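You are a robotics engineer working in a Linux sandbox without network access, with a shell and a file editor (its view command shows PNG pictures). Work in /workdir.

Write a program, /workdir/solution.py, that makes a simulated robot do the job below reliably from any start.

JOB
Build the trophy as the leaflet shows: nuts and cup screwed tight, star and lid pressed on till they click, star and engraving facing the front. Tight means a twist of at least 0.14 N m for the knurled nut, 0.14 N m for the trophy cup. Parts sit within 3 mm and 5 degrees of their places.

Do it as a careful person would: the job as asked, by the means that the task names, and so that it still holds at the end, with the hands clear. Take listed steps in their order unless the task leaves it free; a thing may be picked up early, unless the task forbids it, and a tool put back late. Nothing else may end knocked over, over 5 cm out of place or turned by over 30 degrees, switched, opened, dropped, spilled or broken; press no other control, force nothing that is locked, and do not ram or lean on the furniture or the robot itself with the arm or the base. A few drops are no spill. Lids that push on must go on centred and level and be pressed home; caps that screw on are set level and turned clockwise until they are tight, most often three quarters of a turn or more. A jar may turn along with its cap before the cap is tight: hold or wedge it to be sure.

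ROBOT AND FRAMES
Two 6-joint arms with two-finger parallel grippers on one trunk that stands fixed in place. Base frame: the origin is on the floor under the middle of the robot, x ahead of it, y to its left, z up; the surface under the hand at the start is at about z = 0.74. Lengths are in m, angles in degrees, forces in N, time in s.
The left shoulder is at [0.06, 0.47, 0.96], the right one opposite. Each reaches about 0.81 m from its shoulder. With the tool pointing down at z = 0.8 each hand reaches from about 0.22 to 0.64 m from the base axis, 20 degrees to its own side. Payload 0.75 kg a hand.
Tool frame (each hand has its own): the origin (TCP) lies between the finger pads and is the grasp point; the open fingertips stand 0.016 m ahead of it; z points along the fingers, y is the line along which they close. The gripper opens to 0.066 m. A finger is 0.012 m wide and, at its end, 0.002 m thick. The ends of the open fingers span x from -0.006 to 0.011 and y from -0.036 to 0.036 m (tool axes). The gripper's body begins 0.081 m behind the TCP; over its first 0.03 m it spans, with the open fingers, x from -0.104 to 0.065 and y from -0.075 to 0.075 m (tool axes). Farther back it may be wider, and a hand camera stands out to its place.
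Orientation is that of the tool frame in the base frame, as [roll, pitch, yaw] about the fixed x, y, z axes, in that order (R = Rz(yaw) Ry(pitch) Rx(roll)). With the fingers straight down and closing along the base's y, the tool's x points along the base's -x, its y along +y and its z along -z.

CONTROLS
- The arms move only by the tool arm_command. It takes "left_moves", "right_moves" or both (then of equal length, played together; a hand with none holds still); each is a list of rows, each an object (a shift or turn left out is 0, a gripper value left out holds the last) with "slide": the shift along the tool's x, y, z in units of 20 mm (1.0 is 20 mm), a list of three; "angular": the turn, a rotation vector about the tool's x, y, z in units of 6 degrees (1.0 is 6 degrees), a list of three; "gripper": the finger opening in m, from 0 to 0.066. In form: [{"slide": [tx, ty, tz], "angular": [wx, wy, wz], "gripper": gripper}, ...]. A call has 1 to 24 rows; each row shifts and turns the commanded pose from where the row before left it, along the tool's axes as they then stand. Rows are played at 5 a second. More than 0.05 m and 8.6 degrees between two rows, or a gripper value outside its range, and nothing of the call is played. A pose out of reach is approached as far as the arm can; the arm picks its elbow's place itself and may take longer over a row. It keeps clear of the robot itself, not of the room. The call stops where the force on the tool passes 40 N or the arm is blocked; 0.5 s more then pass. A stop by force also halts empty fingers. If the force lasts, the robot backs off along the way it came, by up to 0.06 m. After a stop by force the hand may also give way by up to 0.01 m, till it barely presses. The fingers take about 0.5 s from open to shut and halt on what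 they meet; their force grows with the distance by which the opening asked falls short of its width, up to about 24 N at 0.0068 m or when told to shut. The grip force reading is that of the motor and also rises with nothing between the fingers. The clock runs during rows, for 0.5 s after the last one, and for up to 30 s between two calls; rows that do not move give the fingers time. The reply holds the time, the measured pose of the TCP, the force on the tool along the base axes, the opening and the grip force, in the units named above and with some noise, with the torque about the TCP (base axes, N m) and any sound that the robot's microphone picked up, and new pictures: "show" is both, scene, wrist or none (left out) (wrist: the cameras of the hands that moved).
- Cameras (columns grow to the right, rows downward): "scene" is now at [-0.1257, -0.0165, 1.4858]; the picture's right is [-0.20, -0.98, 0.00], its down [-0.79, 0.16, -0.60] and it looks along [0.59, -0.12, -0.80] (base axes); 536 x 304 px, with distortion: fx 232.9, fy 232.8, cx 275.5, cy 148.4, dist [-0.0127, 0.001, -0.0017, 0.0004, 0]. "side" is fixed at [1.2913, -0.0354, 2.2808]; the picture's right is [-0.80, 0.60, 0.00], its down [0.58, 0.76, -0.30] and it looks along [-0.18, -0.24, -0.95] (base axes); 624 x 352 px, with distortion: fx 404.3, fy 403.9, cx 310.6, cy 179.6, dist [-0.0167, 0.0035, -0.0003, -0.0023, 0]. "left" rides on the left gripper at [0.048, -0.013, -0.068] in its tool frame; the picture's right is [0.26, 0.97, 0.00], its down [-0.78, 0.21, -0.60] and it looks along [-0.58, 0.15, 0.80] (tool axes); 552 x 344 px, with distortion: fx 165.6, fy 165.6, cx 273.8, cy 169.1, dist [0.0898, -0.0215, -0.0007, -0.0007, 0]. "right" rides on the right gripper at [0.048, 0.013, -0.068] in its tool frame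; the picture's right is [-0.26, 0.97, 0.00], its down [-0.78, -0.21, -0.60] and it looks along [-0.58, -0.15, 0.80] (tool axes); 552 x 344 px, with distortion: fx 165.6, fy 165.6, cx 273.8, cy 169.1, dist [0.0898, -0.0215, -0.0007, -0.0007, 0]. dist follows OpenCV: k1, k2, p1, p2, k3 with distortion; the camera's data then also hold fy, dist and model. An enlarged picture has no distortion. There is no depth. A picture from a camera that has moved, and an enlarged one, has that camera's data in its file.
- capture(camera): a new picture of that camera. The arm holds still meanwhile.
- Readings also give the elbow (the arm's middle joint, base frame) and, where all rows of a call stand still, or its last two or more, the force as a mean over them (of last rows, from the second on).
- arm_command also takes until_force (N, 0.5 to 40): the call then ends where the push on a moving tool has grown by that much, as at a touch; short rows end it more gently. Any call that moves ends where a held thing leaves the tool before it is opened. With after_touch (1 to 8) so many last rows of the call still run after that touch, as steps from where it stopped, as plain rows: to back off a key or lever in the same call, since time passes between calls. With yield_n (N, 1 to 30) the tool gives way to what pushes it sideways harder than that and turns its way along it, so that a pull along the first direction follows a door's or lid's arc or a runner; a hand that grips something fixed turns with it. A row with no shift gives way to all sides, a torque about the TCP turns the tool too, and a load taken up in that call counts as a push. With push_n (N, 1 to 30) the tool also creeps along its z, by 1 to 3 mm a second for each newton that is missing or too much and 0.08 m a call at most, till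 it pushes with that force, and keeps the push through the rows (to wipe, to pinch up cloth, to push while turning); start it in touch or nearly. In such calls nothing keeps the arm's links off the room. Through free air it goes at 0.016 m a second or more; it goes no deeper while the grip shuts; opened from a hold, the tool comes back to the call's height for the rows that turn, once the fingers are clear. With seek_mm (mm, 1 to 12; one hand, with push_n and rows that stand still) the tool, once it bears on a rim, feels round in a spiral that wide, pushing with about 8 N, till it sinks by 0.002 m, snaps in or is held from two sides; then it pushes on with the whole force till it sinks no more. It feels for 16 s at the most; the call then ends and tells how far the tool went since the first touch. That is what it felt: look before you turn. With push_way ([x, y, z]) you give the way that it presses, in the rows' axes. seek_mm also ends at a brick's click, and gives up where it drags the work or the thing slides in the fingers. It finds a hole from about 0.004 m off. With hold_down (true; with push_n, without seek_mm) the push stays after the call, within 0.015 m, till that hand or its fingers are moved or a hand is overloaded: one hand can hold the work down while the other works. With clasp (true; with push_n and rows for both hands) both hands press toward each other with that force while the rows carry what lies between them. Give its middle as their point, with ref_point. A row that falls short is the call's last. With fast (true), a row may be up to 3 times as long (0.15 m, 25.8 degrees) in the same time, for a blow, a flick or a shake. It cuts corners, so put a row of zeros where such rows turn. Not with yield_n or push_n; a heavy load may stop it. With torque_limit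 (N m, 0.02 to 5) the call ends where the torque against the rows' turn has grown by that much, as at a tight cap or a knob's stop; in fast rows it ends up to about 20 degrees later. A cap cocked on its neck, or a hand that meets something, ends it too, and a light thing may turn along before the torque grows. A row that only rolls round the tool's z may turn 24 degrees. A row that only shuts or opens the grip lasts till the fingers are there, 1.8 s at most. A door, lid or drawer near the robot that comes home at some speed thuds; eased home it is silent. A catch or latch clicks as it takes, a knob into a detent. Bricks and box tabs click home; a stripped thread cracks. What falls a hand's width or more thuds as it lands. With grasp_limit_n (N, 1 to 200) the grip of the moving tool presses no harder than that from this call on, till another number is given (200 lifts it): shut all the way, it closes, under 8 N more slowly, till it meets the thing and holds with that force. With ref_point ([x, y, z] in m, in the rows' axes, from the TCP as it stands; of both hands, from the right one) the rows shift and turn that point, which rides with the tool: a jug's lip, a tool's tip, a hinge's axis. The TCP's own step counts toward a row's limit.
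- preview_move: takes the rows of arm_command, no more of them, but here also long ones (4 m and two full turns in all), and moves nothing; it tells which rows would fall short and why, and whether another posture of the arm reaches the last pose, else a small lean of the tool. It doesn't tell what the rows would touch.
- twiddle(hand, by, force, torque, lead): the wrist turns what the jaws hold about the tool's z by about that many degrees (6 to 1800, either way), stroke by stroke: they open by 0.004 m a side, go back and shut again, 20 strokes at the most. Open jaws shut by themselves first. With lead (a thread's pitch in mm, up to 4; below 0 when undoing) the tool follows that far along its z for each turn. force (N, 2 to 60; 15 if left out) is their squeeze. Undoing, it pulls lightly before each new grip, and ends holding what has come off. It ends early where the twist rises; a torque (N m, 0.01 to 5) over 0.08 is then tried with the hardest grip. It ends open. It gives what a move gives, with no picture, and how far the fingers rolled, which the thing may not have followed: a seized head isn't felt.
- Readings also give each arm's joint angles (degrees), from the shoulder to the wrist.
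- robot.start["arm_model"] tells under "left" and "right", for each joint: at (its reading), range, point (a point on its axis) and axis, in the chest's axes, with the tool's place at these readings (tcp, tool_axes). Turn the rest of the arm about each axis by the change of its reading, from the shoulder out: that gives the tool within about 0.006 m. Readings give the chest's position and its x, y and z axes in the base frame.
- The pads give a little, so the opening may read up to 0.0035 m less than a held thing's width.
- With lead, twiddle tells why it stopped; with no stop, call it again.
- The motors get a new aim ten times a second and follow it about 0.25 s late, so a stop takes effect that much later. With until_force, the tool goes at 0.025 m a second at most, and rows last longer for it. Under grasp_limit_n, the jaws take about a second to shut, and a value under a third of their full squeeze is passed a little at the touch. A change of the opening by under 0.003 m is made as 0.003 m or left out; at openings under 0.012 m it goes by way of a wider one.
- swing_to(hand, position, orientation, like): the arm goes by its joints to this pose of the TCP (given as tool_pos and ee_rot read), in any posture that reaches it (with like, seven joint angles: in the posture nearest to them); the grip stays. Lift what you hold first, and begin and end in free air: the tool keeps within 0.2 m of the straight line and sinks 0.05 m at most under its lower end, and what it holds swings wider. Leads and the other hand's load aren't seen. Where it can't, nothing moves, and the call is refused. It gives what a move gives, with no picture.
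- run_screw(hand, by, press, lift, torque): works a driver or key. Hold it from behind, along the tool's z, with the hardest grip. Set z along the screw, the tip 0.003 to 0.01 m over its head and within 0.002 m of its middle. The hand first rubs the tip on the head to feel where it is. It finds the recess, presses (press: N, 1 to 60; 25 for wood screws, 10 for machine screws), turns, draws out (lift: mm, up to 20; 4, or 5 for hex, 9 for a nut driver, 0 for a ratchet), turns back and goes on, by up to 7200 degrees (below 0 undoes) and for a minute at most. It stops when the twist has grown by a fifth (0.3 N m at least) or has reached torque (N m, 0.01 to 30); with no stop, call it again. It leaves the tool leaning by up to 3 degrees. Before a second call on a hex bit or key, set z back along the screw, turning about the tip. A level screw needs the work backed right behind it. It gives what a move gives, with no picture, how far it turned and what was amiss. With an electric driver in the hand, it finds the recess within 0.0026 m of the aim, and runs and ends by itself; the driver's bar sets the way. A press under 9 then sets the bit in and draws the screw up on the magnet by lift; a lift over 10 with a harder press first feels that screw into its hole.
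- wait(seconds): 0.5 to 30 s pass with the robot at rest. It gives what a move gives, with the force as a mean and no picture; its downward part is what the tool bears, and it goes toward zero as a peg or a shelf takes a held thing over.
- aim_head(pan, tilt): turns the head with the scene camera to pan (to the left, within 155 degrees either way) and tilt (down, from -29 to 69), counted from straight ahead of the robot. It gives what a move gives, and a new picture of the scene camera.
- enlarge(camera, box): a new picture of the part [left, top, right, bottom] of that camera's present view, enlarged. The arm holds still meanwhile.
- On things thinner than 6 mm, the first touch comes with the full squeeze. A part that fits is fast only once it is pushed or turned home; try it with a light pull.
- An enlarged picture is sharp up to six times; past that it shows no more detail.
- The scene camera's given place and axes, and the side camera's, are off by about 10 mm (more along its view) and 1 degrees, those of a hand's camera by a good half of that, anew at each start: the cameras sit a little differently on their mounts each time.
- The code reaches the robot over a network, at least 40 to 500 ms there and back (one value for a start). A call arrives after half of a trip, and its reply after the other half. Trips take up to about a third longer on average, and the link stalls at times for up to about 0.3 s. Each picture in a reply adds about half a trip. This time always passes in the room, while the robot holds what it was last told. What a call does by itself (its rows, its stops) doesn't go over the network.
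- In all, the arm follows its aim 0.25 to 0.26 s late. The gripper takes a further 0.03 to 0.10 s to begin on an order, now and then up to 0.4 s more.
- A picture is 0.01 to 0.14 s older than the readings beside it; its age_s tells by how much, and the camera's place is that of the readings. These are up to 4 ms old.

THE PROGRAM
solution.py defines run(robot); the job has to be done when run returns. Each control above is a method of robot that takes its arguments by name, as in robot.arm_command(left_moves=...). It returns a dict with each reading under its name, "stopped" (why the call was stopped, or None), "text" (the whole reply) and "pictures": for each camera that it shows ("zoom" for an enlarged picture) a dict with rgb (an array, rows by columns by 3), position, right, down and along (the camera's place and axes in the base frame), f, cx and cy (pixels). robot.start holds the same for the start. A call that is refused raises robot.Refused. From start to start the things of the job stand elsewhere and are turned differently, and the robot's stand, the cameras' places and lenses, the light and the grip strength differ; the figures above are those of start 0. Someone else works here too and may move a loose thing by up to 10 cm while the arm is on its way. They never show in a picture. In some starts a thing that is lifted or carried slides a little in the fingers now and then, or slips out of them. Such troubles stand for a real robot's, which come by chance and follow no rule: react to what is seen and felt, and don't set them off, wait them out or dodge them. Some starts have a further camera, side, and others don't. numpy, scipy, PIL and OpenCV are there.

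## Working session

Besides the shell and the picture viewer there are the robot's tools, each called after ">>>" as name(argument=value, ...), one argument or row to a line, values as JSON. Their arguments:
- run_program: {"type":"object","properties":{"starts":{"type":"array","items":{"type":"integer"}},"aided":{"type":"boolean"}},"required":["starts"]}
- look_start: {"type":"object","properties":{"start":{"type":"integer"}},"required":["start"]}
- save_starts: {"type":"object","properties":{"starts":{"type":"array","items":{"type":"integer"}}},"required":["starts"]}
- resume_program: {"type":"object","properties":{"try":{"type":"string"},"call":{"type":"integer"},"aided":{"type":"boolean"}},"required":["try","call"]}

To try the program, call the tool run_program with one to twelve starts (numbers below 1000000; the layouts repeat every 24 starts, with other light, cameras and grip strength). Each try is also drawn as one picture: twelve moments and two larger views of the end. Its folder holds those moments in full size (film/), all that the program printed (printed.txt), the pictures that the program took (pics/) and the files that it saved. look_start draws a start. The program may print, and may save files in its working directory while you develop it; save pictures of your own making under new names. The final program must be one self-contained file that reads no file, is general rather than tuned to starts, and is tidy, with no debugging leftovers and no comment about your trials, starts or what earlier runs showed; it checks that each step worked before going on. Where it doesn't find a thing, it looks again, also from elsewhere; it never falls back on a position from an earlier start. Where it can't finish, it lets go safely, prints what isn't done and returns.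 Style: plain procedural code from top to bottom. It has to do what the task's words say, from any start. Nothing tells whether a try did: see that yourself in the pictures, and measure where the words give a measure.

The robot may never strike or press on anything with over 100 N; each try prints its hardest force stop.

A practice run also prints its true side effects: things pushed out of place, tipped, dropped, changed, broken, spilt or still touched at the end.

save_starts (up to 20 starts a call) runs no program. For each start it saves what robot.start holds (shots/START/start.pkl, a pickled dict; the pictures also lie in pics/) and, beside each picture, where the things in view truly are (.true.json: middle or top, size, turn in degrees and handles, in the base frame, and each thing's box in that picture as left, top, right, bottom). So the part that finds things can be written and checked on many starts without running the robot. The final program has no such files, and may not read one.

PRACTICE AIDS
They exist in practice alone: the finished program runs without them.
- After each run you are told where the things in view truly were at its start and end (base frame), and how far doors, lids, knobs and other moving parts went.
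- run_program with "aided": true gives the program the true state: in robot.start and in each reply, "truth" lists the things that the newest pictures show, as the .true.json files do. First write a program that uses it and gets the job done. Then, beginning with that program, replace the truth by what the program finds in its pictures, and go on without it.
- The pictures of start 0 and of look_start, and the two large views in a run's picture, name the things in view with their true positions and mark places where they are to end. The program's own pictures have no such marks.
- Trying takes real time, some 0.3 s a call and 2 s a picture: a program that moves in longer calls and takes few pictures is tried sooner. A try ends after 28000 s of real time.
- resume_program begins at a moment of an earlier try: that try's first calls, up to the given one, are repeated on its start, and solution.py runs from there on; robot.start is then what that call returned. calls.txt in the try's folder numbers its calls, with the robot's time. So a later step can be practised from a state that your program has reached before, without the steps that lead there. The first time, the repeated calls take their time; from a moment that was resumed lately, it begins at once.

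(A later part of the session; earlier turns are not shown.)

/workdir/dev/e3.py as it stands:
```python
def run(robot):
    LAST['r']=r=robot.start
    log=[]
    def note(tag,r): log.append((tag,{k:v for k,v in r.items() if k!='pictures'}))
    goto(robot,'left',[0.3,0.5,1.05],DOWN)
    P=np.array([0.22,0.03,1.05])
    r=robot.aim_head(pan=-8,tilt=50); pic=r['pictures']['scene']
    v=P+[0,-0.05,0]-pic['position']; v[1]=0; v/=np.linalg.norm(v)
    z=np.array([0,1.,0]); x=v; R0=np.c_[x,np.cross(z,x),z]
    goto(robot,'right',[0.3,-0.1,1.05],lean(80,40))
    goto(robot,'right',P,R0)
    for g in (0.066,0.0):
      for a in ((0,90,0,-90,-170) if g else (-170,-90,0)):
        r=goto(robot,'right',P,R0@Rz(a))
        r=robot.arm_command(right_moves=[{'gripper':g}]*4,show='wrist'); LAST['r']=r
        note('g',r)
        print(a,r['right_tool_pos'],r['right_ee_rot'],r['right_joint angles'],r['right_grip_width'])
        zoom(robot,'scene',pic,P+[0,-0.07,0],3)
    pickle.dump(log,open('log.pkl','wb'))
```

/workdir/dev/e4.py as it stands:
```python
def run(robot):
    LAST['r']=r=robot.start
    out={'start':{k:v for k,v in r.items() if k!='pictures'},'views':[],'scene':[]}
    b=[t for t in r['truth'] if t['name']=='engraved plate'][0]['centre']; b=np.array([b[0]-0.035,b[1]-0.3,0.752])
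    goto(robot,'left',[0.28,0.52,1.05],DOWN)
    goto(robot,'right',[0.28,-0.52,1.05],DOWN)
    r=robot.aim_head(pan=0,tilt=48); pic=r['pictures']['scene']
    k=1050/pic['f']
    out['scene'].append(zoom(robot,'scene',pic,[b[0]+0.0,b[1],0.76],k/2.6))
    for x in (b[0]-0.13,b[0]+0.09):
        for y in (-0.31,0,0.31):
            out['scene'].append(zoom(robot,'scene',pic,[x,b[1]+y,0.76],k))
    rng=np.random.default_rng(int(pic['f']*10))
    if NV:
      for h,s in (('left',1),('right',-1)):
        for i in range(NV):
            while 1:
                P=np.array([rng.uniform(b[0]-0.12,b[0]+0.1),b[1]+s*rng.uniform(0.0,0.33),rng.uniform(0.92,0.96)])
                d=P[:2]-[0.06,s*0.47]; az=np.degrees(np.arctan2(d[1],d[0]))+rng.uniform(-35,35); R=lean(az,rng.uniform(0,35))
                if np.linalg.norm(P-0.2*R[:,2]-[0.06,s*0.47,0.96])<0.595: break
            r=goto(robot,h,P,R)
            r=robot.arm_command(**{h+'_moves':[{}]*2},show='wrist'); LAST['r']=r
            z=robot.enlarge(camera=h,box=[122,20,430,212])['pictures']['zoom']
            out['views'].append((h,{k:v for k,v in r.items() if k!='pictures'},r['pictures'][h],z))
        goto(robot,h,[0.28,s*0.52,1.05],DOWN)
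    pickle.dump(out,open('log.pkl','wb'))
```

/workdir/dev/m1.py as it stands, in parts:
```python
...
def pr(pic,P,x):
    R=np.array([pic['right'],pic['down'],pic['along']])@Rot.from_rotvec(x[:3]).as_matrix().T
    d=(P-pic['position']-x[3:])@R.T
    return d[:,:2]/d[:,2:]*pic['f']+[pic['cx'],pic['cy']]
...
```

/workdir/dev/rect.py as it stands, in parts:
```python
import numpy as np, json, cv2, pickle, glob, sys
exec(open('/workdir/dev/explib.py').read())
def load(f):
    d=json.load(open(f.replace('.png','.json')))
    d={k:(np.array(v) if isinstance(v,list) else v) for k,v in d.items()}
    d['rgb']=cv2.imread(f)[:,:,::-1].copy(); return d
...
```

View /tmp/m.png

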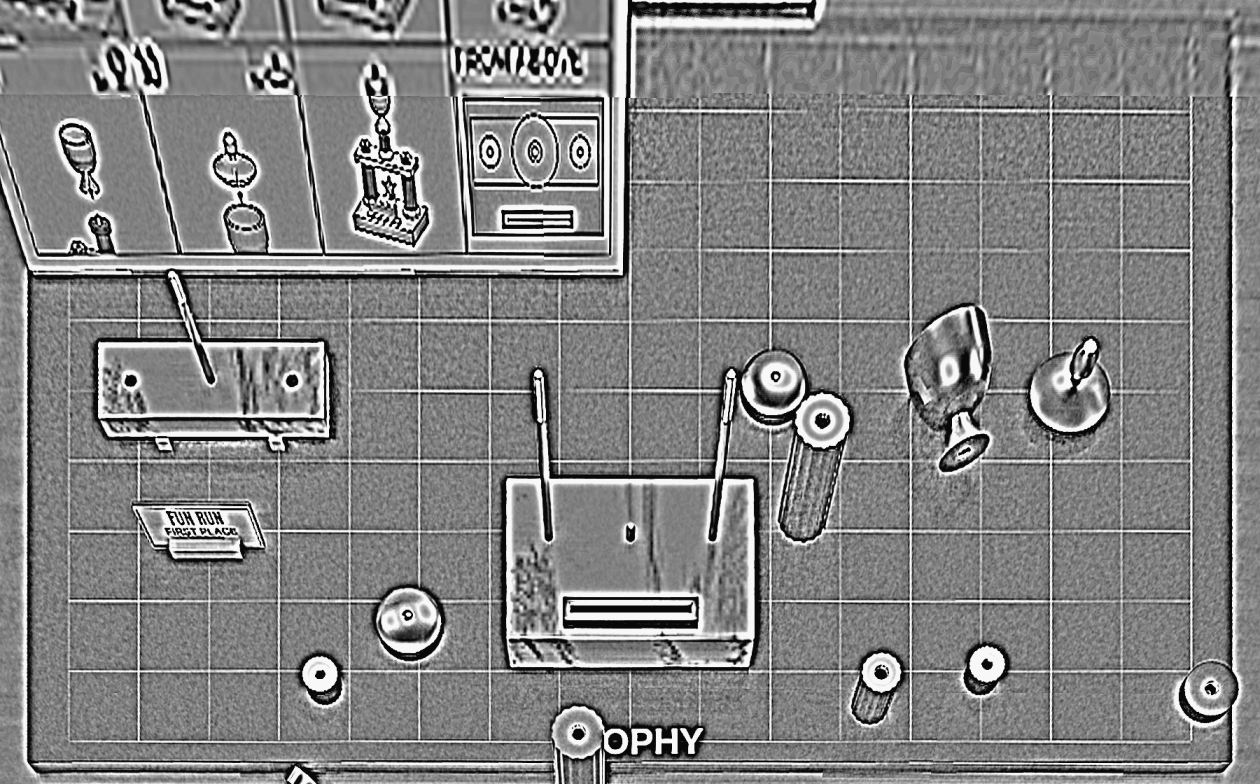

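```bash
cd /workdir; mkdir -p src; cat > src/a_head.py <<'EOF'
"""Builds the trophy with two soft arms, steered by the head camera and the hand cameras.

The mat's printed grid is the ruler of the job: every picture is registered against it, which gives the true pose
of the camera and so of the hand. Parts are found and measured by fitting their outlines to the edges in pictures.
All poses are 4 x 4 matrices in the mat's frame, which is laid where the head camera sees the mat in the base frame.
"""
import cv2
import numpy as np
from scipy.spatial import ConvexHull
from scipy.spatial.transform import Rotation

MM = 0.001
DEG = np.pi / 180
UP = np.array([0.0, 0.0, 1.0])
TABLE_Z = 0.740
MAT_Z = 0.752
MAT_HALF = np.array([0.265, 0.430])
GRID = 0.050


EOF
cat > src/b_geom.py <<'EOF'
# ---------------------------------------------------------------- poses

def unit(v):
    v = np.asarray(v, float)
    return v / np.maximum(np.linalg.norm(v, axis=-1, keepdims=True), 1e-12)


def turn(rotvec):
    return Rotation.from_rotvec(np.array(rotvec, float)).as_matrix()


def rotvec(R):
    return Rotation.from_matrix(np.array(R, float)).as_rotvec()


def pose(position=(0, 0, 0), R=np.eye(3)):
    T = np.eye(4)
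    T[:3, :3], T[:3, 3] = R, position
    return T


def inverse(T):
    return pose(-T[:3, :3].T @ T[:3, 3], T[:3, :3].T)


def apply(T, points):
    return np.asarray(points, float) @ T[:3, :3].T + T[:3, 3]


def shifted(T, shift):
    return pose(T[:3, 3] + shift, T[:3, :3])


def nudged(T, step, pivot):
    """T turned about the pivot by step[3:] and shifted by step[:3], both in world axes."""
    R = turn(step[3:])
    return pose(R @ (T[:3, 3] - pivot) + pivot + step[:3], R @ T[:3, :3])


def difference(A, B):
    """The shift and the turn, in world axes, that take pose B to pose A."""
    return np.r_[A[:3, 3] - B[:3, 3], rotvec(A[:3, :3] @ B[:3, :3].T)]


def between(A, B, share):
    return nudged(A, share * difference(B, A), A[:3, 3])


def least_turn(a, b):
    """The smallest rotation that takes direction a to direction b."""
    axis = np.cross(a, b)
    angle = np.arctan2(np.linalg.norm(axis), np.dot(a, b))
    if np.linalg.norm(axis) < 1e-9:
        axis = np.cross(a, [0.6, 0.8, 0.1])
    return turn(unit(axis) * angle)


def tilt_of(T):
    return np.arccos(np.clip(T[2, 2], -1, 1))


def spread(shift, angle):
    """Covariance of a pose from its standard deviations (numbers, or one for each world axis)."""
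    return np.diag(np.r_[np.ones(3) * shift, np.ones(3) * angle] ** 2)


# ---------------------------------------------------------------- solids
# A solid is a set of convex pieces (what it hides and what it can hit), samples of its edges (what pictures show
# of it) and points on its skin. An edge sample holds a point, a tangent, the normals of the two faces that meet
# there, and 1 where the edge is sharp. Sizes are given in millimetres.

def convex_piece(points):
    hull = ConvexHull(points)
    planes = hull.equations[np.unique(hull.equations.round(5), axis=0, return_index=True)[1]]
    corners = points[hull.vertices]
    middle = (corners.min(0) + corners.max(0)) / 2
    return {'planes': planes, 'corners': corners, 'middle': middle,
            'radius': np.linalg.norm(corners - middle, axis=1).max()}


def along(a, b, step):
    count = max(1, int(round(np.linalg.norm(b - a) / step)))
    return a + (b - a) * ((np.arange(count) + 0.5) / count)[:, None]


def edge_rows(points, tangent, normal_a, normal_b, sharp):
    columns = [np.broadcast_to(c, points.shape) for c in (points, unit(tangent), normal_a, normal_b)]
    return np.hstack(columns + [np.full((len(points), 1), float(sharp))])


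def lathe(profile, bores=(), at=(0, 0, 0), sides=72):
    """A turned solid from its (radius, height) outline, bottom to top; bores are circles on its end faces."""
    profile = np.array(profile, float) * MM
    outline = np.vstack([[0, profile[0, 1]], profile, [0, profile[-1, 1]]])
    slopes = unit(np.diff(outline, axis=0))
    normals = np.c_[slopes[:, 1], -slopes[:, 0]]
    angles = np.arange(sides) * 2 * np.pi / sides

    def ring(rz, a):
        return np.c_[rz[0] * np.cos(a), rz[0] * np.sin(a), np.full(len(a), rz[1])]

    edges, pieces, skin = [], [], []
    for k, corner in enumerate(profile):
        some = angles[::1 if corner[0] > 8 * MM else 3]
        if np.linalg.det(normals[k:k + 2]) > 0:
            edges.append(edge_rows(ring(corner, some), ring((1, 0), some + np.pi / 2), ring(normals[k], some),
                                   ring(normals[k + 1], some), normals[k] @ normals[k + 1] < np.cos(40 * DEG)))
    for radius, height in np.array(bores, float).reshape(-1, 2) * MM:
        face = UP if height > profile[0, 1] else -UP
        edges.append(edge_rows(ring((radius, height), angles[::3]), ring((1, 0), angles[::3] + np.pi / 2),
                               face, face, True))
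    for k in range(len(outline) - 1):
        low, high = outline[k], outline[k + 1]
        for rz in np.vstack([low, along(low, high, 5 * MM)]):
            skin.append(ring(rz, np.linspace(0, 2 * np.pi, int(2 * np.pi * rz[0] / (5 * MM)) + 2)[1:]))
        if high[1] - low[1] > 0.1 * MM:
            pieces.append(convex_piece(np.vstack([ring(low, angles[::3]), ring(high, angles[::3])])))
            for rz in along(low, high, 1.8 * MM):
                edges.append(edge_rows(ring(rz, angles), ring(high - low, angles),
                                       ring(normals[k], angles - np.pi / sides),
                                       ring(normals[k], angles + np.pi / sides), False))
    return placed({'pieces': pieces, 'edges': np.vstack(edges), 'skin': np.vstack(skin)}, pose(np.array(at) * MM))


def prism(outline, low, high, step=2.5):
    """A prism along z over a counter-clockwise outline that is star-shaped about its middle."""
    outline, low, high, step = np.array(outline, float) * MM, low * MM, high * MM, step * MM
    middle = outline.mean(0)
    sides = unit(np.roll(outline, -1, 0) - outline)
    normals = np.c_[sides[:, 1], -sides[:, 0], np.zeros(len(sides))]
    convex = [np.cross(normals[k - 1], normals[k])[2] > 0 for k in range(len(outline))]

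    def column(points):
        return np.array([[x, y, z] for x, y in points for z in (low, high)])

    edges, pieces, skin = [], [], [column(outline)]
    for k, corner in enumerate(outline):
        following = outline[(k + 1) % len(outline)]
        for z, face in ((low, -UP), (high, UP)):
            edges.append(edge_rows(along(np.r_[corner, z], np.r_[following, z], step), np.r_[sides[k], 0],
                                   face, normals[k], True))
        if convex[k]:
            edges.append(edge_rows(along(np.r_[corner, low], np.r_[corner, high], step), UP,
                                   normals[k - 1], normals[k], True))
            pieces.append(convex_piece(column([middle, outline[k - 1], corner, following])))
        for rim in np.vstack([corner, along(corner, following, 2.5 * step)]):
            skin.append(along(np.r_[rim, low], np.r_[rim, high], 2.5 * step))
            skin.append(column(np.vstack([rim, along(rim, middle, 3 * step)])))
    if all(convex):
        pieces = [convex_piece(column(outline))]
    return {'pieces': pieces, 'edges': np.vstack(edges), 'skin': np.vstack(skin)}


def block(xs, ys, zs, step=2.5):
    return prism([(xs[0], ys[0]), (xs[1], ys[0]), (xs[1], ys[1]), (xs[0], ys[1])], zs[0], zs[1], step)


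def placed(solid, T):
    R = T[:3, :3]
    edges = solid['edges'].copy()
    edges[:, :3] = apply(T, edges[:, :3])
    edges[:, 3:12] = (edges[:, 3:12].reshape(-1, 3) @ R.T).reshape(-1, 9)
    return {'pieces': [convex_piece(apply(T, p['corners'])) for p in solid['pieces']], 'edges': edges,
            'skin': apply(T, solid['skin'])}


def joined(*solids):
    whole = {'pieces': [p for s in solids for p in s['pieces']],
             'edges': np.vstack([s['edges'] for s in solids]), 'skin': np.vstack([s['skin'] for s in solids])}
    corners = np.vstack([p['corners'] for p in whole['pieces']])
    whole['corners'] = corners[ConvexHull(corners).vertices]
    whole['middle'] = (corners.min(0) + corners.max(0)) / 2
    whole['radius'] = np.linalg.norm(corners - whole['middle'], axis=1).max()
    return whole


def hidden(points, eye, bodies, slack=0.4 * MM):
    """Which points lie behind one of the bodies, (solid, pose) pairs, as seen from the eye."""
    covered = np.zeros(len(points), bool)
    for solid, T in bodies:
        back = inverse(T)
        start = apply(back, eye)
        rays = apply(back, points) - start
        lengths = np.linalg.norm(rays, axis=1)
        rays = rays / lengths[:, None]
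        for piece in solid['pieces']:
            to_middle = piece['middle'] - start
            reach = rays @ to_middle
            close = np.flatnonzero((to_middle @ to_middle - reach ** 2 < (piece['radius'] - min(slack, 0)) ** 2)
                                   & (lengths > reach - piece['radius']) & ~covered)
            if len(close):
                outside = piece['planes'][:, :3] @ start + piece['planes'][:, 3] + slack
                rate = rays[close] @ piece['planes'][:, :3].T
                crossing = -outside / np.where(np.abs(rate) < 1e-9, 1e-9, rate)
                enter = np.where(rate <= -1e-9, crossing, 0).max(1).clip(0)
                leave = np.where(rate > -1e-9, crossing, np.inf).min(1)
                covered[close] = enter < np.minimum(leave, lengths[close])
    return covered


def depth_outside(solid, points):
    """About how far each point, given in the solid's frame, lies outside the solid (negative inside)."""
    gaps = np.full(len(points), 1.0)
    for piece in solid['pieces']:
        rough = np.linalg.norm(points - piece['middle'], axis=1) - piece['radius']
        close = rough < 30 * MM
        rough[close] = np.maximum(rough[close], (points[close] @ piece['planes'][:, :3].T
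                                                 + piece['planes'][:, 3]).max(1, initial=-1))
        gaps = np.minimum(gaps, rough)
    return gaps


EOF
cat > src/d_vision.py <<'EOF'
# ---------------------------------------------------------------- pictures

def make_view(picture):
    """A picture without distortion, with its camera's pose and the layers that the fits work on."""
    rgb = np.ascontiguousarray(picture['rgb'])
    f, centre = picture['f'], np.array([picture['cx'], picture['cy']])
    if picture.get('dist') is not None:
        given = np.array([[f, 0, centre[0]], [0, picture.get('fy', f), centre[1]], [0, 0, 1]])
        wanted = np.array([[f, 0, centre[0]], [0, f, centre[1]], [0, 0, 1]])
        maps = cv2.initUndistortRectifyMap(given, np.array(picture['dist'], float), None, wanted,
                                           rgb.shape[1::-1], cv2.CV_32FC1)
        rgb = cv2.remap(rgb, *maps, cv2.INTER_LINEAR, borderMode=cv2.BORDER_REPLICATE)
    axes = turn(rotvec(np.array([picture['right'], picture['down'], picture['along']]).T))
    logs = np.log(cv2.GaussianBlur(rgb.astype(np.float32), (0, 0), 0.6) + 14)
    colour = np.dstack([0.7 * logs.mean(2), logs[..., 0] - logs[..., 1], logs[..., 1] - logs[..., 2]])
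    smooth = cv2.GaussianBlur(colour, (0, 0), 1.5)
    red = ((smooth[..., 1] > 0.3) & (smooth[..., 2] < 0.42 * smooth[..., 1]) & (smooth[..., 2] > -0.2))
    inner = cv2.erode(red.astype(np.uint8), np.ones((7, 7), np.uint8))
    lines = cv2.GaussianBlur(logs[..., 1], (0, 0), 0.6) - cv2.GaussianBlur(logs[..., 1], (0, 0), 3.0)
    return {'T': pose(picture['position'], axes), 'f': f, 'centre': centre, 'size': np.array(rgb.shape[1::-1]),
            'rgb': rgb, 'colour': colour, 'red': red, 'lines': lines.clip(-0.05, 0.05) * inner, 'screens': []}


def project(view, points):
    local = (np.asarray(points) - view['T'][:3, 3]) @ view['T'][:3, :3]
    return view['centre'] + view['f'] * local[..., :2] / np.maximum(local[..., 2:], 1e-3)


def on_plane(view, pixels, z):
    """Where the rays through the pixels meet the level plane at height z."""
    pixels = np.asarray(pixels, float)
    rays = np.concatenate([(pixels - view['centre']) / view['f'], np.ones_like(pixels[..., :1])], -1)
    rays = rays @ view['T'][:3, :3].T
    return view['T'][:3, 3] + rays * (z - view['T'][2, 3]) / np.minimum(rays[..., 2:], -1e-3)


def inside(view, pixels, border=2):
    return np.all((pixels >= border) & (pixels <= view['size'] - 1 - border), axis=-1)


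def sample(layer, pixels):
    flat = pixels.reshape(-1, 2).astype(np.float32).clip(-9999, 9999)
    padded = np.zeros((-(-len(flat) // 1024) * 1024 or 1024, 2), np.float32)
    padded[:len(flat)] = flat
    values = cv2.remap(layer, padded.reshape(-1, 1024, 2), None, cv2.INTER_LINEAR, borderMode=cv2.BORDER_REPLICATE)
    return values.reshape((-1,) + layer.shape[2:])[:len(flat)].reshape(pixels.shape[:-1] + layer.shape[2:])


def visible_edges(view, solid, T, others=()):
    """The solid's outline and sharp edges in this view, as rows of point, tangent and kind, in its own frame.

    The kind is 1 on the outline, whose tangents run so that the solid lies to their right, and 0 inside it."""
    edges, eye = solid['edges'], apply(inverse(T), view['T'][:3, 3])
    sight = eye - edges[:, :3]
    front_a, front_b = (edges[:, 6:9] * sight).sum(1) > 0, (edges[:, 9:12] * sight).sum(1) > 0
    outline = front_a != front_b
    chosen = outline | (front_a & (edges[:, 12] > 0))
    edges, sight, outline = edges[chosen], sight[chosen], outline[chosen]
    outward = np.sign((np.cross(sight, edges[:, 3:6]) * (edges[:, 6:9] + edges[:, 9:12])).sum(1) + 1e-12)
    rows = np.c_[edges[:, :3], edges[:, 3:6] * outward[:, None], outline]
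    rows = rows[inside(view, project(view, apply(T, rows[:, :3])))]
    points = apply(T, rows[:, :3])
    keep = ~hidden(points, view['T'][:3, 3], [(solid, T)] + list(others))
    keep &= ~hidden(points, view['T'][:3, 3], view['screens'], -1.0 * MM)
    return rows[keep]


def edge_frames(view, rows, T):
    """Pixels and unit normals of edge rows; on an outline the normals point outward."""
    pixels = project(view, apply(T, rows[:, :3]))
    tangents = unit(project(view, apply(T, rows[:, :3] + rows[:, 3:6] * 0.2 * MM)) - pixels)
    return pixels, np.c_[tangents[:, 1], -tangents[:, 0]]


def profiles(view, rows, T, reach):
    """How strongly the picture shows each row's edge (or grid line, kind 2) at offsets along its normal."""
    pixels, normals = edge_frames(view, rows, T)
    offsets = np.arange(-reach - 1, reach + 1.01, 0.5)
    across = normals[:, None, None] * offsets[None, None, :, None]
    strength = np.zeros((len(rows), len(offsets)))
    line = rows[:, 6] == 2
    if line.any():
        span = rows[line, None, :3] + rows[line, None, 3:6] * np.linspace(-11, 11, 14)[:, None] * MM
        strength[line] = sample(view['lines'], project(view, apply(T, span))[:, :, None] + across[line]).mean(1) / 0.012
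    if not line.all():
        tangents = np.c_[-normals[:, 1], normals[:, 0]]
        span = pixels[:, None] + tangents[:, None] * np.array([-1.6, 0, 1.6])[:, None]
        colours = sample(view['colour'], span[~line, :, None] + across[~line]).mean(1)
        strength[~line, 1:-1] = np.linalg.norm(colours[:, 2:] - colours[:, :-2], axis=2) / 0.07
    return pixels, normals, offsets, strength


def find_edges(view, rows, T, reach, count=3):
    """For each row the strongest edges near it: their places along the normal and weights from 0 to 1."""
    pixels, normals, offsets, s = profiles(view, rows, T, reach)
    left, middle, right = s[:, 1:-3], s[:, 2:-2], s[:, 3:-1]
    peaks = np.where((middle > left) & (middle >= right) & (middle > 0.3), middle, 0)
    best = np.argsort(-peaks, axis=1)[:, :count]
    left, middle, right, peaks = (np.take_along_axis(a, best, 1) for a in (left, middle, right, peaks))
    places = offsets[2:-2][best] + 0.25 * (right - left) / np.maximum(2 * middle - left - right, 1e-6) * (peaks > 0)
    weights = np.minimum(peaks, 1) ** 2 * np.minimum(1, 2.5 * peaks / np.maximum(peaks[:, :1], 1e-6))
    return normals, places + (pixels * normals).sum(1)[:, None], weights


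def fit_pose(views, rows_of, start, covariance, pivot=None, reaches=(8, 4, 2), guess=None):
    """Moves a body until its edges, rows_of(view, pose), lie on those of the views.

    The covariance, about the pivot, holds it near the start. Gives the pose, its covariance, the share of the
    edges that the pictures confirm, their number, and how unlikely the move was."""
    pivot = start[:3, 3] if pivot is None else pivot
    own_pivot, prior = apply(inverse(start), pivot), np.linalg.inv(covariance)
    T = start if guess is None else guess
    for reach in reaches:
        found = [(v, rows) + find_edges(v, rows, T, reach) for v in views for rows in [rows_of(v, T)] if len(rows)]
        for scale in np.geomspace(max(reach / 2, 0.8), max(reach / 6, 0.6), 4):
            centre = apply(T, own_pivot)
            away = np.r_[centre - pivot, rotvec(T[:3, :3] @ start[:3, :3].T)]
            normal, pull, confirmed, total = prior.copy(), -prior @ away, 0.0, 0
            for view, rows, normals, places, weights in found:
                points = apply(T, rows[:, :3])
                pixels = project(view, points)
                misses = places - (pixels * normals).sum(1)[:, None]
                liking = weights / (1 + (misses / scale) ** 2) ** 2
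                pick = liking.argmax(1)[:, None]
                miss, weight = np.take_along_axis(misses, pick, 1)[:, 0], liking.max(1)
                depth = (points - view['T'][:3, 3]) @ view['T'][:3, 2]
                slope = np.c_[normals * view['f'], -((pixels - view['centre']) * normals).sum(1)] / depth[:, None]
                slope = slope @ view['T'][:3, :3].T
                jacobian = np.c_[slope, np.cross(points - centre, slope)]
                weight = weight * np.where(rows[:, 6] == 2, 2.0, 0.5) / scale ** 2
                normal += jacobian.T @ (jacobian * weight[:, None])
                pull += jacobian.T @ (miss * weight)
                confirmed += (weights * np.exp(-0.5 * (misses / 1.0) ** 2)).max(1).sum()
                total += len(rows)
            T = nudged(T, np.linalg.solve(normal, pull), centre)
    return {'T': T, 'covariance': np.linalg.inv(normal), 'share': confirmed / max(total, 1), 'count': total,
            'surprise': away @ prior @ away}


def search_pose(views, rows_of, start, covariance, pivot=None, tries=1500, keep=5):
    """Like fit_pose, from the most promising of many poses drawn from the covariance."""
    pivot = start[:3, 3] if pivot is None else pivot
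    draws = np.random.default_rng(0).standard_normal((tries, 6)) * np.linspace(0, 1, tries)[:, None] ** 0.3 * 1.3
    steps = draws @ np.linalg.cholesky(covariance).T
    turns = turn(steps[:, 3:])
    scores, reach = np.zeros(tries), 4
    for view in views:
        rows = rows_of(view, start)
        rows = rows[::len(rows) // 250 + 1]
        if len(rows):
            points = np.einsum('kij,nj->kni', turns, apply(start, rows[:, :3]) - pivot) + pivot + steps[:, None, :3]
            pixels, normals = edge_frames(view, rows, start)
            moves = ((project(view, points) - pixels) * normals).sum(2)
            widest = int(np.clip(np.percentile(np.abs(moves), 95), 4, 90))
            blur = np.clip(widest / 10, 1, 4)
            reach = max(reach, int(2.5 * blur))
            strength = cv2.dilate(profiles(view, rows, start, widest)[3].clip(0, 1.5) ** 2, np.ones((1, 3)))
            strength = cv2.GaussianBlur(strength, (2 * int(6 * blur) + 1, 1), 2 * blur)
            columns = np.round(2 * (moves + widest + 1)).astype(int).clip(0, strength.shape[1] - 1)
            scores += strength[np.arange(len(rows)), columns].sum(1)
    fits, tried = [], []
    for k in np.r_[0, np.argsort(-scores)[:60]]:
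        if len(fits) <= keep and all(np.linalg.norm(draws[k] - draws[j]) > 0.8 for j in tried):
            tried.append(k)
            guess = nudged(start, steps[k], pivot)
            fits.append(fit_pose(views, rows_of, start, covariance, pivot, (reach, reach // 2 + 1, 3), guess))
    most = max(fit['count'] for fit in fits)
    best = max(fits, key=lambda fit: fit['share'] * (fit['count'] / max(most, 1)) ** 0.5 - 0.003 * fit['surprise'])
    return fit_pose(views, rows_of, start, covariance, pivot, (3, 2), best['T'])


def mat_rows():
    """The mat's grid lines, in pieces of 25 mm, and the rim of its top, about the middle of the top."""
    rows = []
    for axis in (0, 1):
        run, side = np.eye(3)[axis], np.eye(3)[1 - axis]
        length, width = np.floor(MAT_HALF / GRID)[[axis, 1 - axis]] * GRID
        for offset in np.arange(-width, width + MM, GRID):
            rows += [np.r_[p, run, 2] for p in along(side * offset - run * length, side * offset + run * length, 0.025)]
        for sign in (-1, 1):
            middle = side * sign * MAT_HALF[1 - axis]
            rows += [np.r_[p, run, 0] for p in along(middle - run * MAT_HALF[axis], middle + run * MAT_HALF[axis], 0.008)]
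    return np.array(rows)


MAT_ROWS = mat_rows()


def landmarks(view, mat, bodies, steady):
    """Rows, in world axes, of the mat and of the steady bodies, as far as none of the bodies hides them."""
    eye = view['T'][:3, 3]
    rows = np.c_[apply(mat, MAT_ROWS[:, :3]), MAT_ROWS[:, 3:6] @ mat[:3, :3].T, MAT_ROWS[:, 6]]
    sight = rows[:, :3] - eye
    rows = rows[inside(view, project(view, rows[:, :3]), 4) & (sight @ view['T'][:3, 2] > 0.02)
                & (unit(sight)[:, 2] < -0.2) & (np.linalg.norm(sight, axis=1) < view['f'] / 600)]
    rows = [rows[~hidden(rows[:, :3], eye, bodies + view['screens'], -2 * MM)]]
    for solid, T in steady:
        own = visible_edges(view, solid, T, [b for b in bodies if b[1] is not T])
        rows.append(np.c_[apply(T, own[:, :3]), own[:, 3:6] @ T[:3, :3].T, own[:, 6]])
    return np.vstack(rows)


def register(views, mat, bodies, steady, covariance, pivot, tries=1500):
    """Corrects the camera pose that the views share by the mat and the steady bodies; gives the fit."""
    def rows_of(view, world):
        return landmarks(dict(view, T=inverse(world) @ view['T'],
                              screens=[(s, inverse(world) @ T) for s, T in view['screens']]), mat, bodies, steady)

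    fit = search_pose(views, rows_of, np.eye(4), covariance, pivot, tries, 1 + tries // 400)
    fit['correction'] = inverse(fit['T'])
    return fit


def corrected(view, correction):
    return dict(view, T=correction @ view['T'], screens=[(s, correction @ T) for s, T in view['screens']])


EOF
cat > src/c_models.py <<'EOF'
# ---------------------------------------------------------------- the parts and the hand

def star_solid():
    radii = np.tile([21.0, 9.0], 5)
    angles = np.pi / 2 + np.arange(10) * np.pi / 5
    flat = prism(np.c_[radii * np.cos(angles), 40 + radii * np.sin(angles)], -4, 4, 1.5)
    facing_x = pose(R=np.array([[0, 0, 1], [1, 0, 0], [0, 1, 0]]))
    return joined(lathe([(12.5, 0), (12.5, 12), (2.5, 12), (2.5, 30)], [(4.2, 0)]), placed(flat, facing_x))


def rod(x, y, low, high):
    return lathe([(3, low), (3, high)], at=(x, y, 0), sides=24)


SOLIDS = {
    'base': joined(block((-55, 55), (-85, 85), (0, 22)), block((-45, -31), (-45, 45), (22, 30)),
                   rod(15, -55, 22, 137), rod(15, 55, 22, 137), rod(15, 0, 22, 30)),
    'deck': joined(block((-26, 26), (-78, 78), (0, 14)), rod(0, 0, 14, 78)),
    'plate': joined(block((-2, 2), (-40, 40), (0, 32), 2.0)),
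    'star': star_solid(),
    'foot': joined(lathe([(23, 0), (23, 6), (17, 9.5), (8, 12)], [(3.5, 12), (5, 0)])),
    'tall column': joined(lathe([(16.6, 0), (16.6, 70)], [(5, 0), (5, 70)])),
    'short column': joined(lathe([(12.7, 0), (12.7, 32)], [(5, 0), (5, 32)])),
    'nut': joined(lathe([(11.7, 0), (11.7, 13)], [(3.7, 0), (3.7, 13)])),
    'riser': joined(lathe([(18, 0), (18, 5), (14, 14)], [(3.5, 14), (5, 0)])),
    'collar': joined(lathe([(19, 0), (19, 8)], [(5, 0), (5, 8)])),
    'cup': joined(lathe([(16, 0), (6, 18), (6, 22), (20, 30), (27, 46), (27, 66)], [(23.5, 66), (4, 0)])),
    'lid': joined(lathe([(23, 0), (23, 5), (28, 5), (28, 8), (3.5, 17), (3.5, 22), (8, 26), (8, 32), (3.5, 39)])),
}


EOF
cat > dev/dv.py <<'EOF'
import sys, json, glob, pickle, time, os
sys.path.insert(0,'/workdir/dev')
for _f in sorted(glob.glob('/workdir/src/*.py')): exec(compile(open(_f).read(),_f,'exec'))
np.set_printoptions(precision=2, suppress=True, linewidth=170)
def loadpic(f):
    d=json.load(open(f.replace('.png','.json')))
    d={k:(np.array(v) if isinstance(v,list) else v) for k,v in d.items()}
    d['rgb']=cv2.imread(f)[:,:,::-1].copy(); return d
def draw(view,items,scale=2,text=None):
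    im=cv2.resize(view['rgb'],None,fx=scale,fy=scale,interpolation=cv2.INTER_CUBIC)
    for rows,T,col in items:
        if len(rows)==0: continue
        for u in project(view,apply(T,rows[:,:3])):
            cv2.circle(im,tuple(int(x) for x in ((u+.5)*scale-.5)*16),16 if scale>1.2 else 10,col,-1,cv2.LINE_AA,4)
    if text: cv2.putText(im,text,(4,16),0,.5,(0,255,0),1,cv2.LINE_AA)
    return im
def sheet(ims,cols=2,out='/tmp/m.png'):
    h=max(i.shape[0] for i in ims); w=max(i.shape[1] for i in ims); r=-(-len(ims)//cols)
    M=np.zeros((h*r,w*cols,3),'u1')
    for k,i in enumerate(ims): M[k//cols*h:k//cols*h+i.shape[0],k%cols*w:k%cols*w+i.shape[1]]=i
    cv2.imwrite(out,M[:,:,::-1])
def d6(A,B):
    d=difference(A,B); return np.r_[d[:3]*1000,d[3:]/DEG]
NAMES={'wide column foot':'foot','tall column':'tall column','upper deck':'deck','small riser':'riser','short column':'short column','flat collar':'collar','engraved plate':'plate','knurled nut':'nut','star ornament':'star','trophy cup':'cup','trophy lid':'lid','trophy base':'base'}
def tool_of(r,h): return pose(r[h+'_tool_pos'],Rotation.from_euler('xyz',r[h+'_ee_rot'],degrees=True).as_matrix())
EOF
cat > dev/m2.py <<'EOF'
from dv import *
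D=pickle.load(open('runs/008_start2/log.pkl','rb'))
mat=pose([0.655,-0.015,MAT_Z]); base=(SOLIDS['base'],pose([0.51,-0.015,MAT_Z]))
V=[make_view(p) for p in D['scene']]
t=time.time()
f=register(V[:1],mat,[base],[],spread(0.012,1*DEG),V[0]['T'][:3,3]); print(f['share'],f['count'],time.time()-t)
V=[corrected(v,f['correction']) for v in V]
f=register(V[1:],mat,[base],[],spread(0.003,.3*DEG),V[0]['T'][:3,3],400); print(f['share'],f['count'],time.time()-t, np.sqrt(np.diag(f['covariance']))*1000)
V=[corrected(v,f['correction']) for v in V]
print(d6(V[0]['T'],make_view(D['scene'][0])['T']))
pickle.dump(V,open('/tmp/V2.pkl','wb'))
deck=(SOLIDS['deck'],pose([0.64,0.275,0.76])); plate=(SOLIDS['plate'],pose([0.545,0.285,MAT_Z]))
ims=[]
for v in (V[5],V[6]):
    ims.append(draw(v,[(visible_edges(v,s,T),T,(0,255,0)) for s,T in (base,deck,plate)]+[(landmarks(v,mat,[base],[]),np.eye(4),(0,255,255))],3))
sheet([ims[0][330:900,480:1200],ims[1][180:750,600:1320]],2)
EOF
python3 dev/m2.py
```

```text
0.0 0 0.011125802993774414
0.7520091478462624 1384 0.24252533912658691 [0.17 0.26 0.2  0.21 0.24 0.16]
[16.81  1.96 -2.87  0.24  0.04 -0.03]
```

View /tmp/m.png

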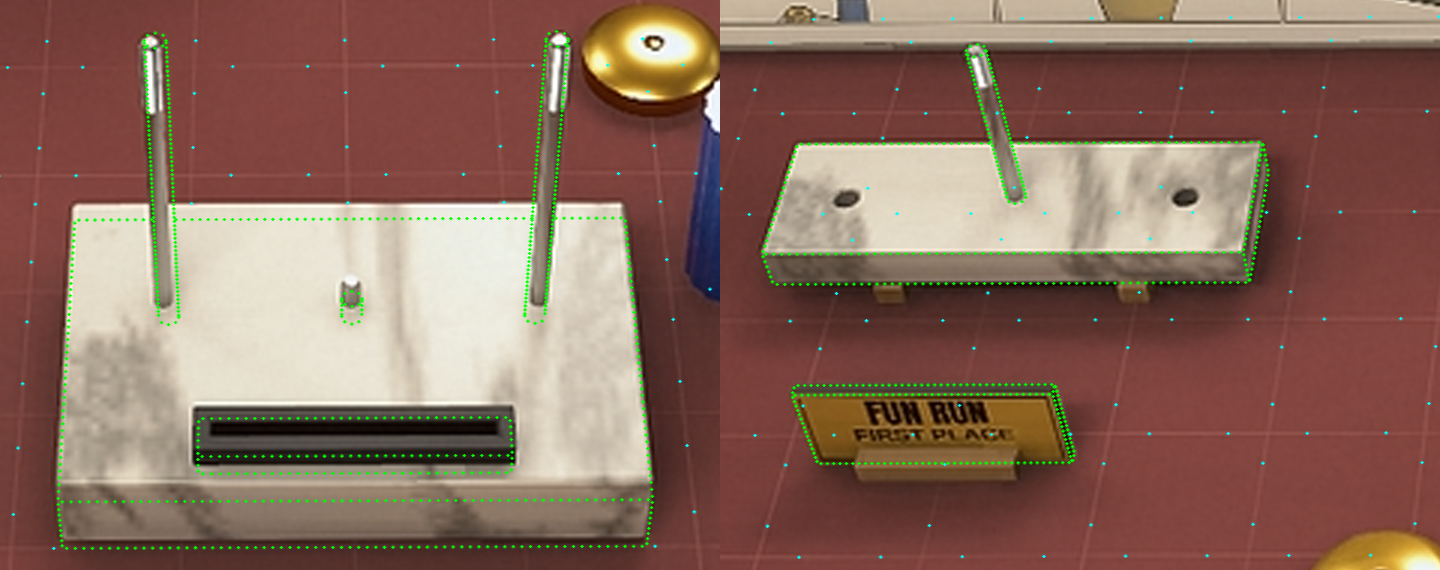

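```bash
cd /workdir; python3 - <<'EOF'
s=open('src/d_vision.py').read()
s=s.replace("""                & (unit(sight)[:, 2] < -0.2) & (np.linalg.norm(sight, axis=1) < view['f'] / 600)]""","""                & (unit(sight)[:, 2] < -0.2) & ((np.linalg.norm(sight, axis=1) < view['f'] / 600) | (rows[:, 6] < 2))]""")
open('src/d_vision.py','w').write(s)
EOF
cat > dev/m3.py <<'EOF'
from dv import *
def finger_rows(w,p):
    xa,xb,t,ka,kb,ki,ko,zt=p
    rows=[]
    for s in (1,-1):
        A=np.array([xa,s*w/2,zt]); B=np.array([xb,s*w/2,zt]); Bo=np.array([xb,s*(w/2+t),zt])
        A2=A+[-ka*36,s*ki*36,-36]; B2=Bo+[kb*36,s*ko*36,-36]
        for a,b in ((A,B),(A,A2),(Bo,B2)):
            P=along(a*MM,b*MM,1.0*MM)[1:-1]
            rows.append(np.c_[P,np.tile(unit(b-a),(len(P),1)),np.zeros(len(P))])
    return np.vstack(rows)
p0=np.array([-2,10,2,0.38,0.13,0.075,0.45,16])
if __name__=='__main__':
    log=pickle.load(open('runs/006_start0/log.pkl','rb')); fs=sorted(glob.glob('runs/006_start0/pics/0*_right.png'))[1:]
    ims=[]
    for i in (4,6):
        v=make_view(loadpic(fs[i])); T=tool_of(log[i][1],'right'); w=log[i][1]['right_grip_width']*1000
        v['rgb']=(255*(v['rgb']/255.)**.5).astype('u1')
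        f=search_pose([v],lambda v,T:finger_rows(w,p0),T,spread(.004,.6*DEG)); print(f['share'],(inverse(T)@f['T'])[:3,3]*1000)
        ims.append(draw(v,[(finger_rows(w,p0),T,(255,0,0)),(finger_rows(w,p0),f['T'],(0,255,0))],3)[300:900,400:1250])
    sheet(ims)
EOF
python3 dev/m3.py
```

```text
0.48673712971032984 [3.58 3.92 2.45]
0.5325803190533094 [5.49 0.41 1.64]
```

View /tmp/m.png

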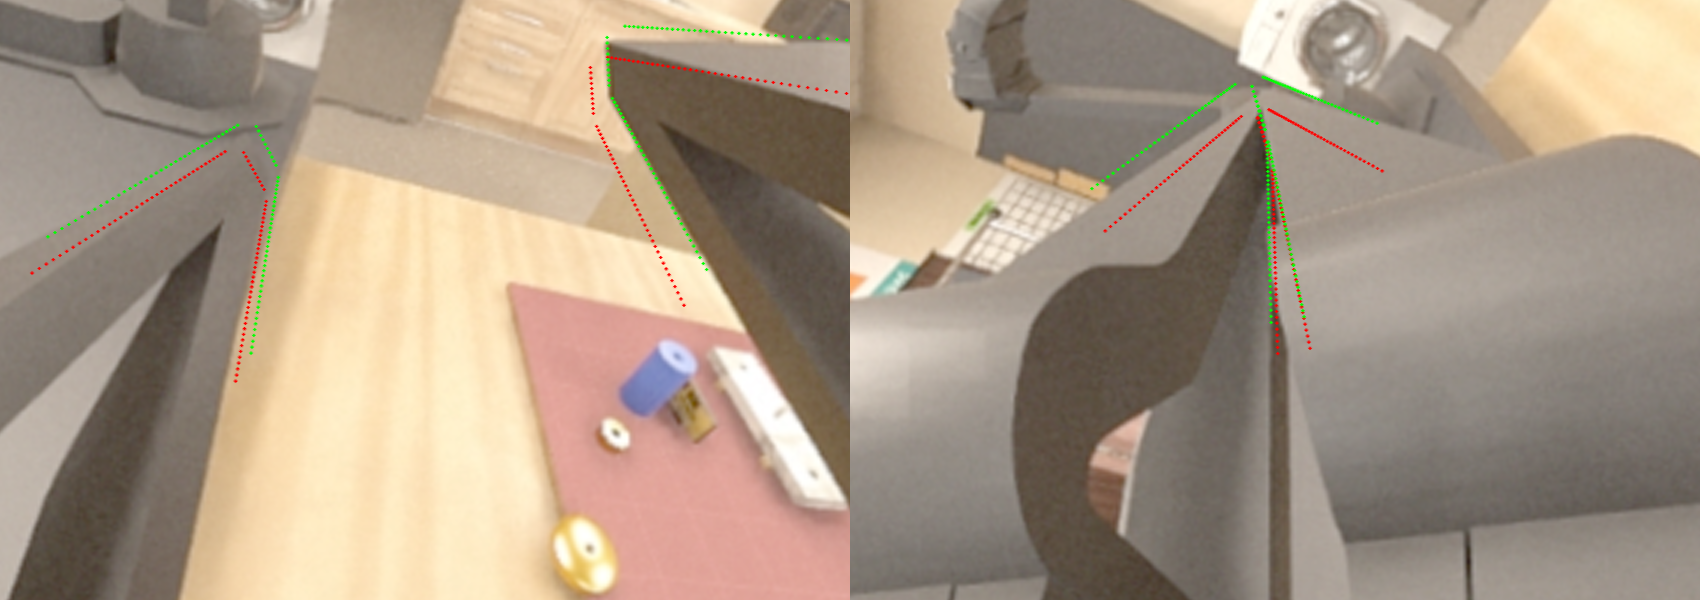

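```bash
cd /workdir; cat > dev/m4.py <<'EOF'
from dv import *
from scipy.optimize import least_squares
from scipy.sparse import lil_matrix
def finger_rows(w,pp):
    rows=[]
    for s,p in ((1,pp[:7]),(-1,pp[7:])):
        xa,xb,t,ka,kb,ki,ko=p; zt=16
        A=np.array([xa,s*w/2,zt]); B=np.array([xb,s*w/2,zt]); Bo=np.array([xb,s*(w/2+t),zt])
        A2=A+[-ka*36,s*ki*36,-36]; B2=Bo+[kb*36,s*ko*36,-36]; B3=B+[kb*36,s*ki*36,-36]
        for a,b,n,c in ((A,B,8,1),(A,A2,20,s),(Bo,B2,20,1),(B,B3,10,1)):
            P=(a+(b-a)*np.linspace(.1,.9,n)[:,None])*MM
            rows.append(np.c_[P,np.tile(unit(b-a),(len(P),1)),np.zeros(len(P))])
    return np.vstack(rows)
p=np.array([-2,9,1.5,0.38,0.2,0.075,0.4]*2)
G=[]
for s in range(20):
    st=pickle.load(open(f'shots/{s}/start.pkl','rb'))
    for h in ('left','right'): G.append([(make_view(st['pictures'][h]),tool_of(st,h),st[h+'_grip_width']*1000)])
for run in ('008_start2','008_start9'):
    D=pickle.load(open(f'runs/{run}/log.pkl','rb'))
    for h in ('left','right'):
        G.append([(make_view(z),tool_of(r,h),r[h+'_grip_width']*1000) for hh,r,pic,z in D['views'] if hh==h][:6])
for g in G:
    for i,(v,T,w) in enumerate(g): g[i]=(corrected(v,inverse(T)),w)
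X=[np.zeros(6) for g in G]; cam=lambda g:g[0][0]['T'][:3,3]
for it in range(5):
    obs=[];sh=[]
    for k,g in enumerate(G):
        f=search_pose([v for v,w in g],lambda v,T:finger_rows(g[0][1],p),np.eye(4),spread(.004,.5*DEG),cam(g),600,2); sh.append(f['share'])
        X[k]=np.r_[apply(f['T'],cam(g))-cam(g),rotvec(f['T'][:3,:3])]
        for v,w in g:
            rows=finger_rows(w,p); n,pl,wt=find_edges(v,rows,f['T'],6 if it<3 else 3)
            m=pl-(project(v,apply(f['T'],rows[:,:3]))*n).sum(1)[:,None]; j=(wt/(1+(m/3)**2)).argmax(1); a=np.arange(len(j))
            obs.append((k,v,w,n,pl[a,j],wt[a,j]))
    def res(x):
        out=[]
        Ts=[nudged(np.eye(4),x[14+6*k:20+6*k],cam(G[k])) for k in range(len(G))]
        R={w:finger_rows(w,x[:14]) for w in set(o[2] for o in obs)}
        for k,v,w,n,pl,wt in obs:
            m=(pl-(project(v,apply(Ts[k],R[w][:,:3]))*n).sum(1)); out.append(wt*m/np.sqrt(1+abs(m))*.7)
        return np.concatenate(out+[(x[14:].reshape(-1,6)/([.004]*3+[.5*DEG]*3)).ravel()])
    x0=np.r_[p,np.concatenate(X)]; N=len(res(x0)); S=lil_matrix((N,len(x0)),dtype=int); S[:,:14]=1; r0=0
    for o in obs: S[r0:r0+len(o[3]),14+6*o[0]:20+6*o[0]]=1; r0+=len(o[3])
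    for j in range(6*len(G)): S[r0+j,14+j]=1
    r=least_squares(res,x0,jac_sparsity=S,x_scale=np.r_[[1,1,1,.03,.03,.03,.03]*2,([.001]*3+[.003]*3)*len(G)],max_nfev=15); p=r.x[:14]; XX=r.x[14:].reshape(-1,6)
    print(np.round(p,3).tolist(),np.median(sh).round(2),np.min(sh).round(2),'mean',XX.mean(0)*1000,'sd',XX.std(0)*1000)
ims=[]
for k in (40,43):
    v,w=G[k][0]; v=dict(v,rgb=(255*(v['rgb']/255.)**.5).astype('u1'))
    ims.append(draw(v,[(finger_rows(w,p),nudged(np.eye(4),XX[k],cam(G[k])),(0,255,0))],1.5)[230:])
sheet(ims)
print((XX[:,:3]*1000).round(1).tolist())
EOF
time python3 dev/m4.py
```

```text
[-1.89, 8.231, 0.263, 0.355, 0.187, 0.087, 0.463, -1.743, 9.04, -1.877, 0.347, 0.172, 0.082, 0.511] 0.7 0.45 mean [ 0.    0.14  1.84 -0.1   0.31  0.63] sd [4.5  3.09 4.88 4.96 2.82 7.38]
[-1.965, 8.377, -0.09, 0.33, 0.189, 0.078, 0.459, -1.775, 9.271, -2.507, 0.323, 0.177, 0.075, 0.502] 0.89 0.33 mean [ 0.    0.49  0.87 -0.28  0.21  0.41] sd [4.35 3.14 4.92 5.65 2.53 8.37]
[-1.818, 8.577, -0.299, 0.322, 0.189, 0.074, 0.457, -1.493, 9.55, -2.783, 0.314, 0.181, 0.072, 0.497] 0.89 0.38 mean [ 0.01  0.47  0.59 -0.21  0.15  0.39] sd [4.36 3.15 4.94 5.48 2.37 8.56]
[-1.723, 8.608, -0.06, 0.326, 0.19, 0.078, 0.459, -1.483, 9.509, -2.389, 0.317, 0.174, 0.074, 0.513] 0.89 0.48 mean [ 0.    0.62  1.04 -0.28  0.23  0.33] sd [4.64 3.13 5.29 5.03 2.22 8.54]
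[-2.027, 8.276, 0.073, 0.328, 0.19, 0.08, 0.459, -1.86, 9.044, -2.027, 0.322, 0.174, 0.075, 0.511] 0.9 0.32 mean [-0.01  0.56  1.12 -0.29  0.24  0.24] sd [4.49 3.07 5.24 5.06 2.16 8.41]
[[3.4, -2.4, -3.4], [4.9, 2.2, -0.5], [6.8, -0.6, -0.6], [8.2, -4.0, 1.8], [-5.5, -0.3, 3.8], [-6.6, 2.8, 5.8], [-4.1, 0.3, 1.4], [-4.3, -5.8, 6.7], [-5.7, -1.3, -5.3], [8.0, 3.0, -3.3], [-2.6, -2.8, -3.1], [7.1, 4.2, 2.4], [1.0, -1.2, 1.9], [2.9, 3.1, -8.3], [-5.3, 4.0, 8.4], [-5.9, -0.3, 5.5], [1.2, -5.5, 2.6], [6.3, 4.3, -8.6], [-0.8, 3.4, 2.5], [-4.7, 2.2, 7.6], [3.3, 3.7, -1.9], [5.5, -0.9, -4.3], [-3.3, 5.2, -0.2], [-5.8, 0.2, 7.3], [-3.3, 0.8, 10.6], [0.6, 1.6, -4.5], [0.1, -0.9, -6.6], [-0.7, -0.7, 9.3], [0.5, 1.1, -9.1], [-3.1, 0.9, -2.7], [-2.6, 2.4, -0.1], [-1.5, 4.6, 7.9], [-3.1, 4.8, 0.2], [1.2, -7.5, 9.1], [7.4, 1.4, -0.4], [3.6, -1.2, 0.9], [5.2, -0.0, -6.5], [5.9, 2.3, -0.3], [2.6, 2.9, 7.8], [-1.6, -4.8, -2.0], [-5.4, -0.4, 4.3], [-4.3, -3.5, 2.2], [-0.6, 4.1, 2.7], [-5.1, 2.9, 8.1]]
real	0m16.335s
user	0m16.004s
sys	0m0.472s
```

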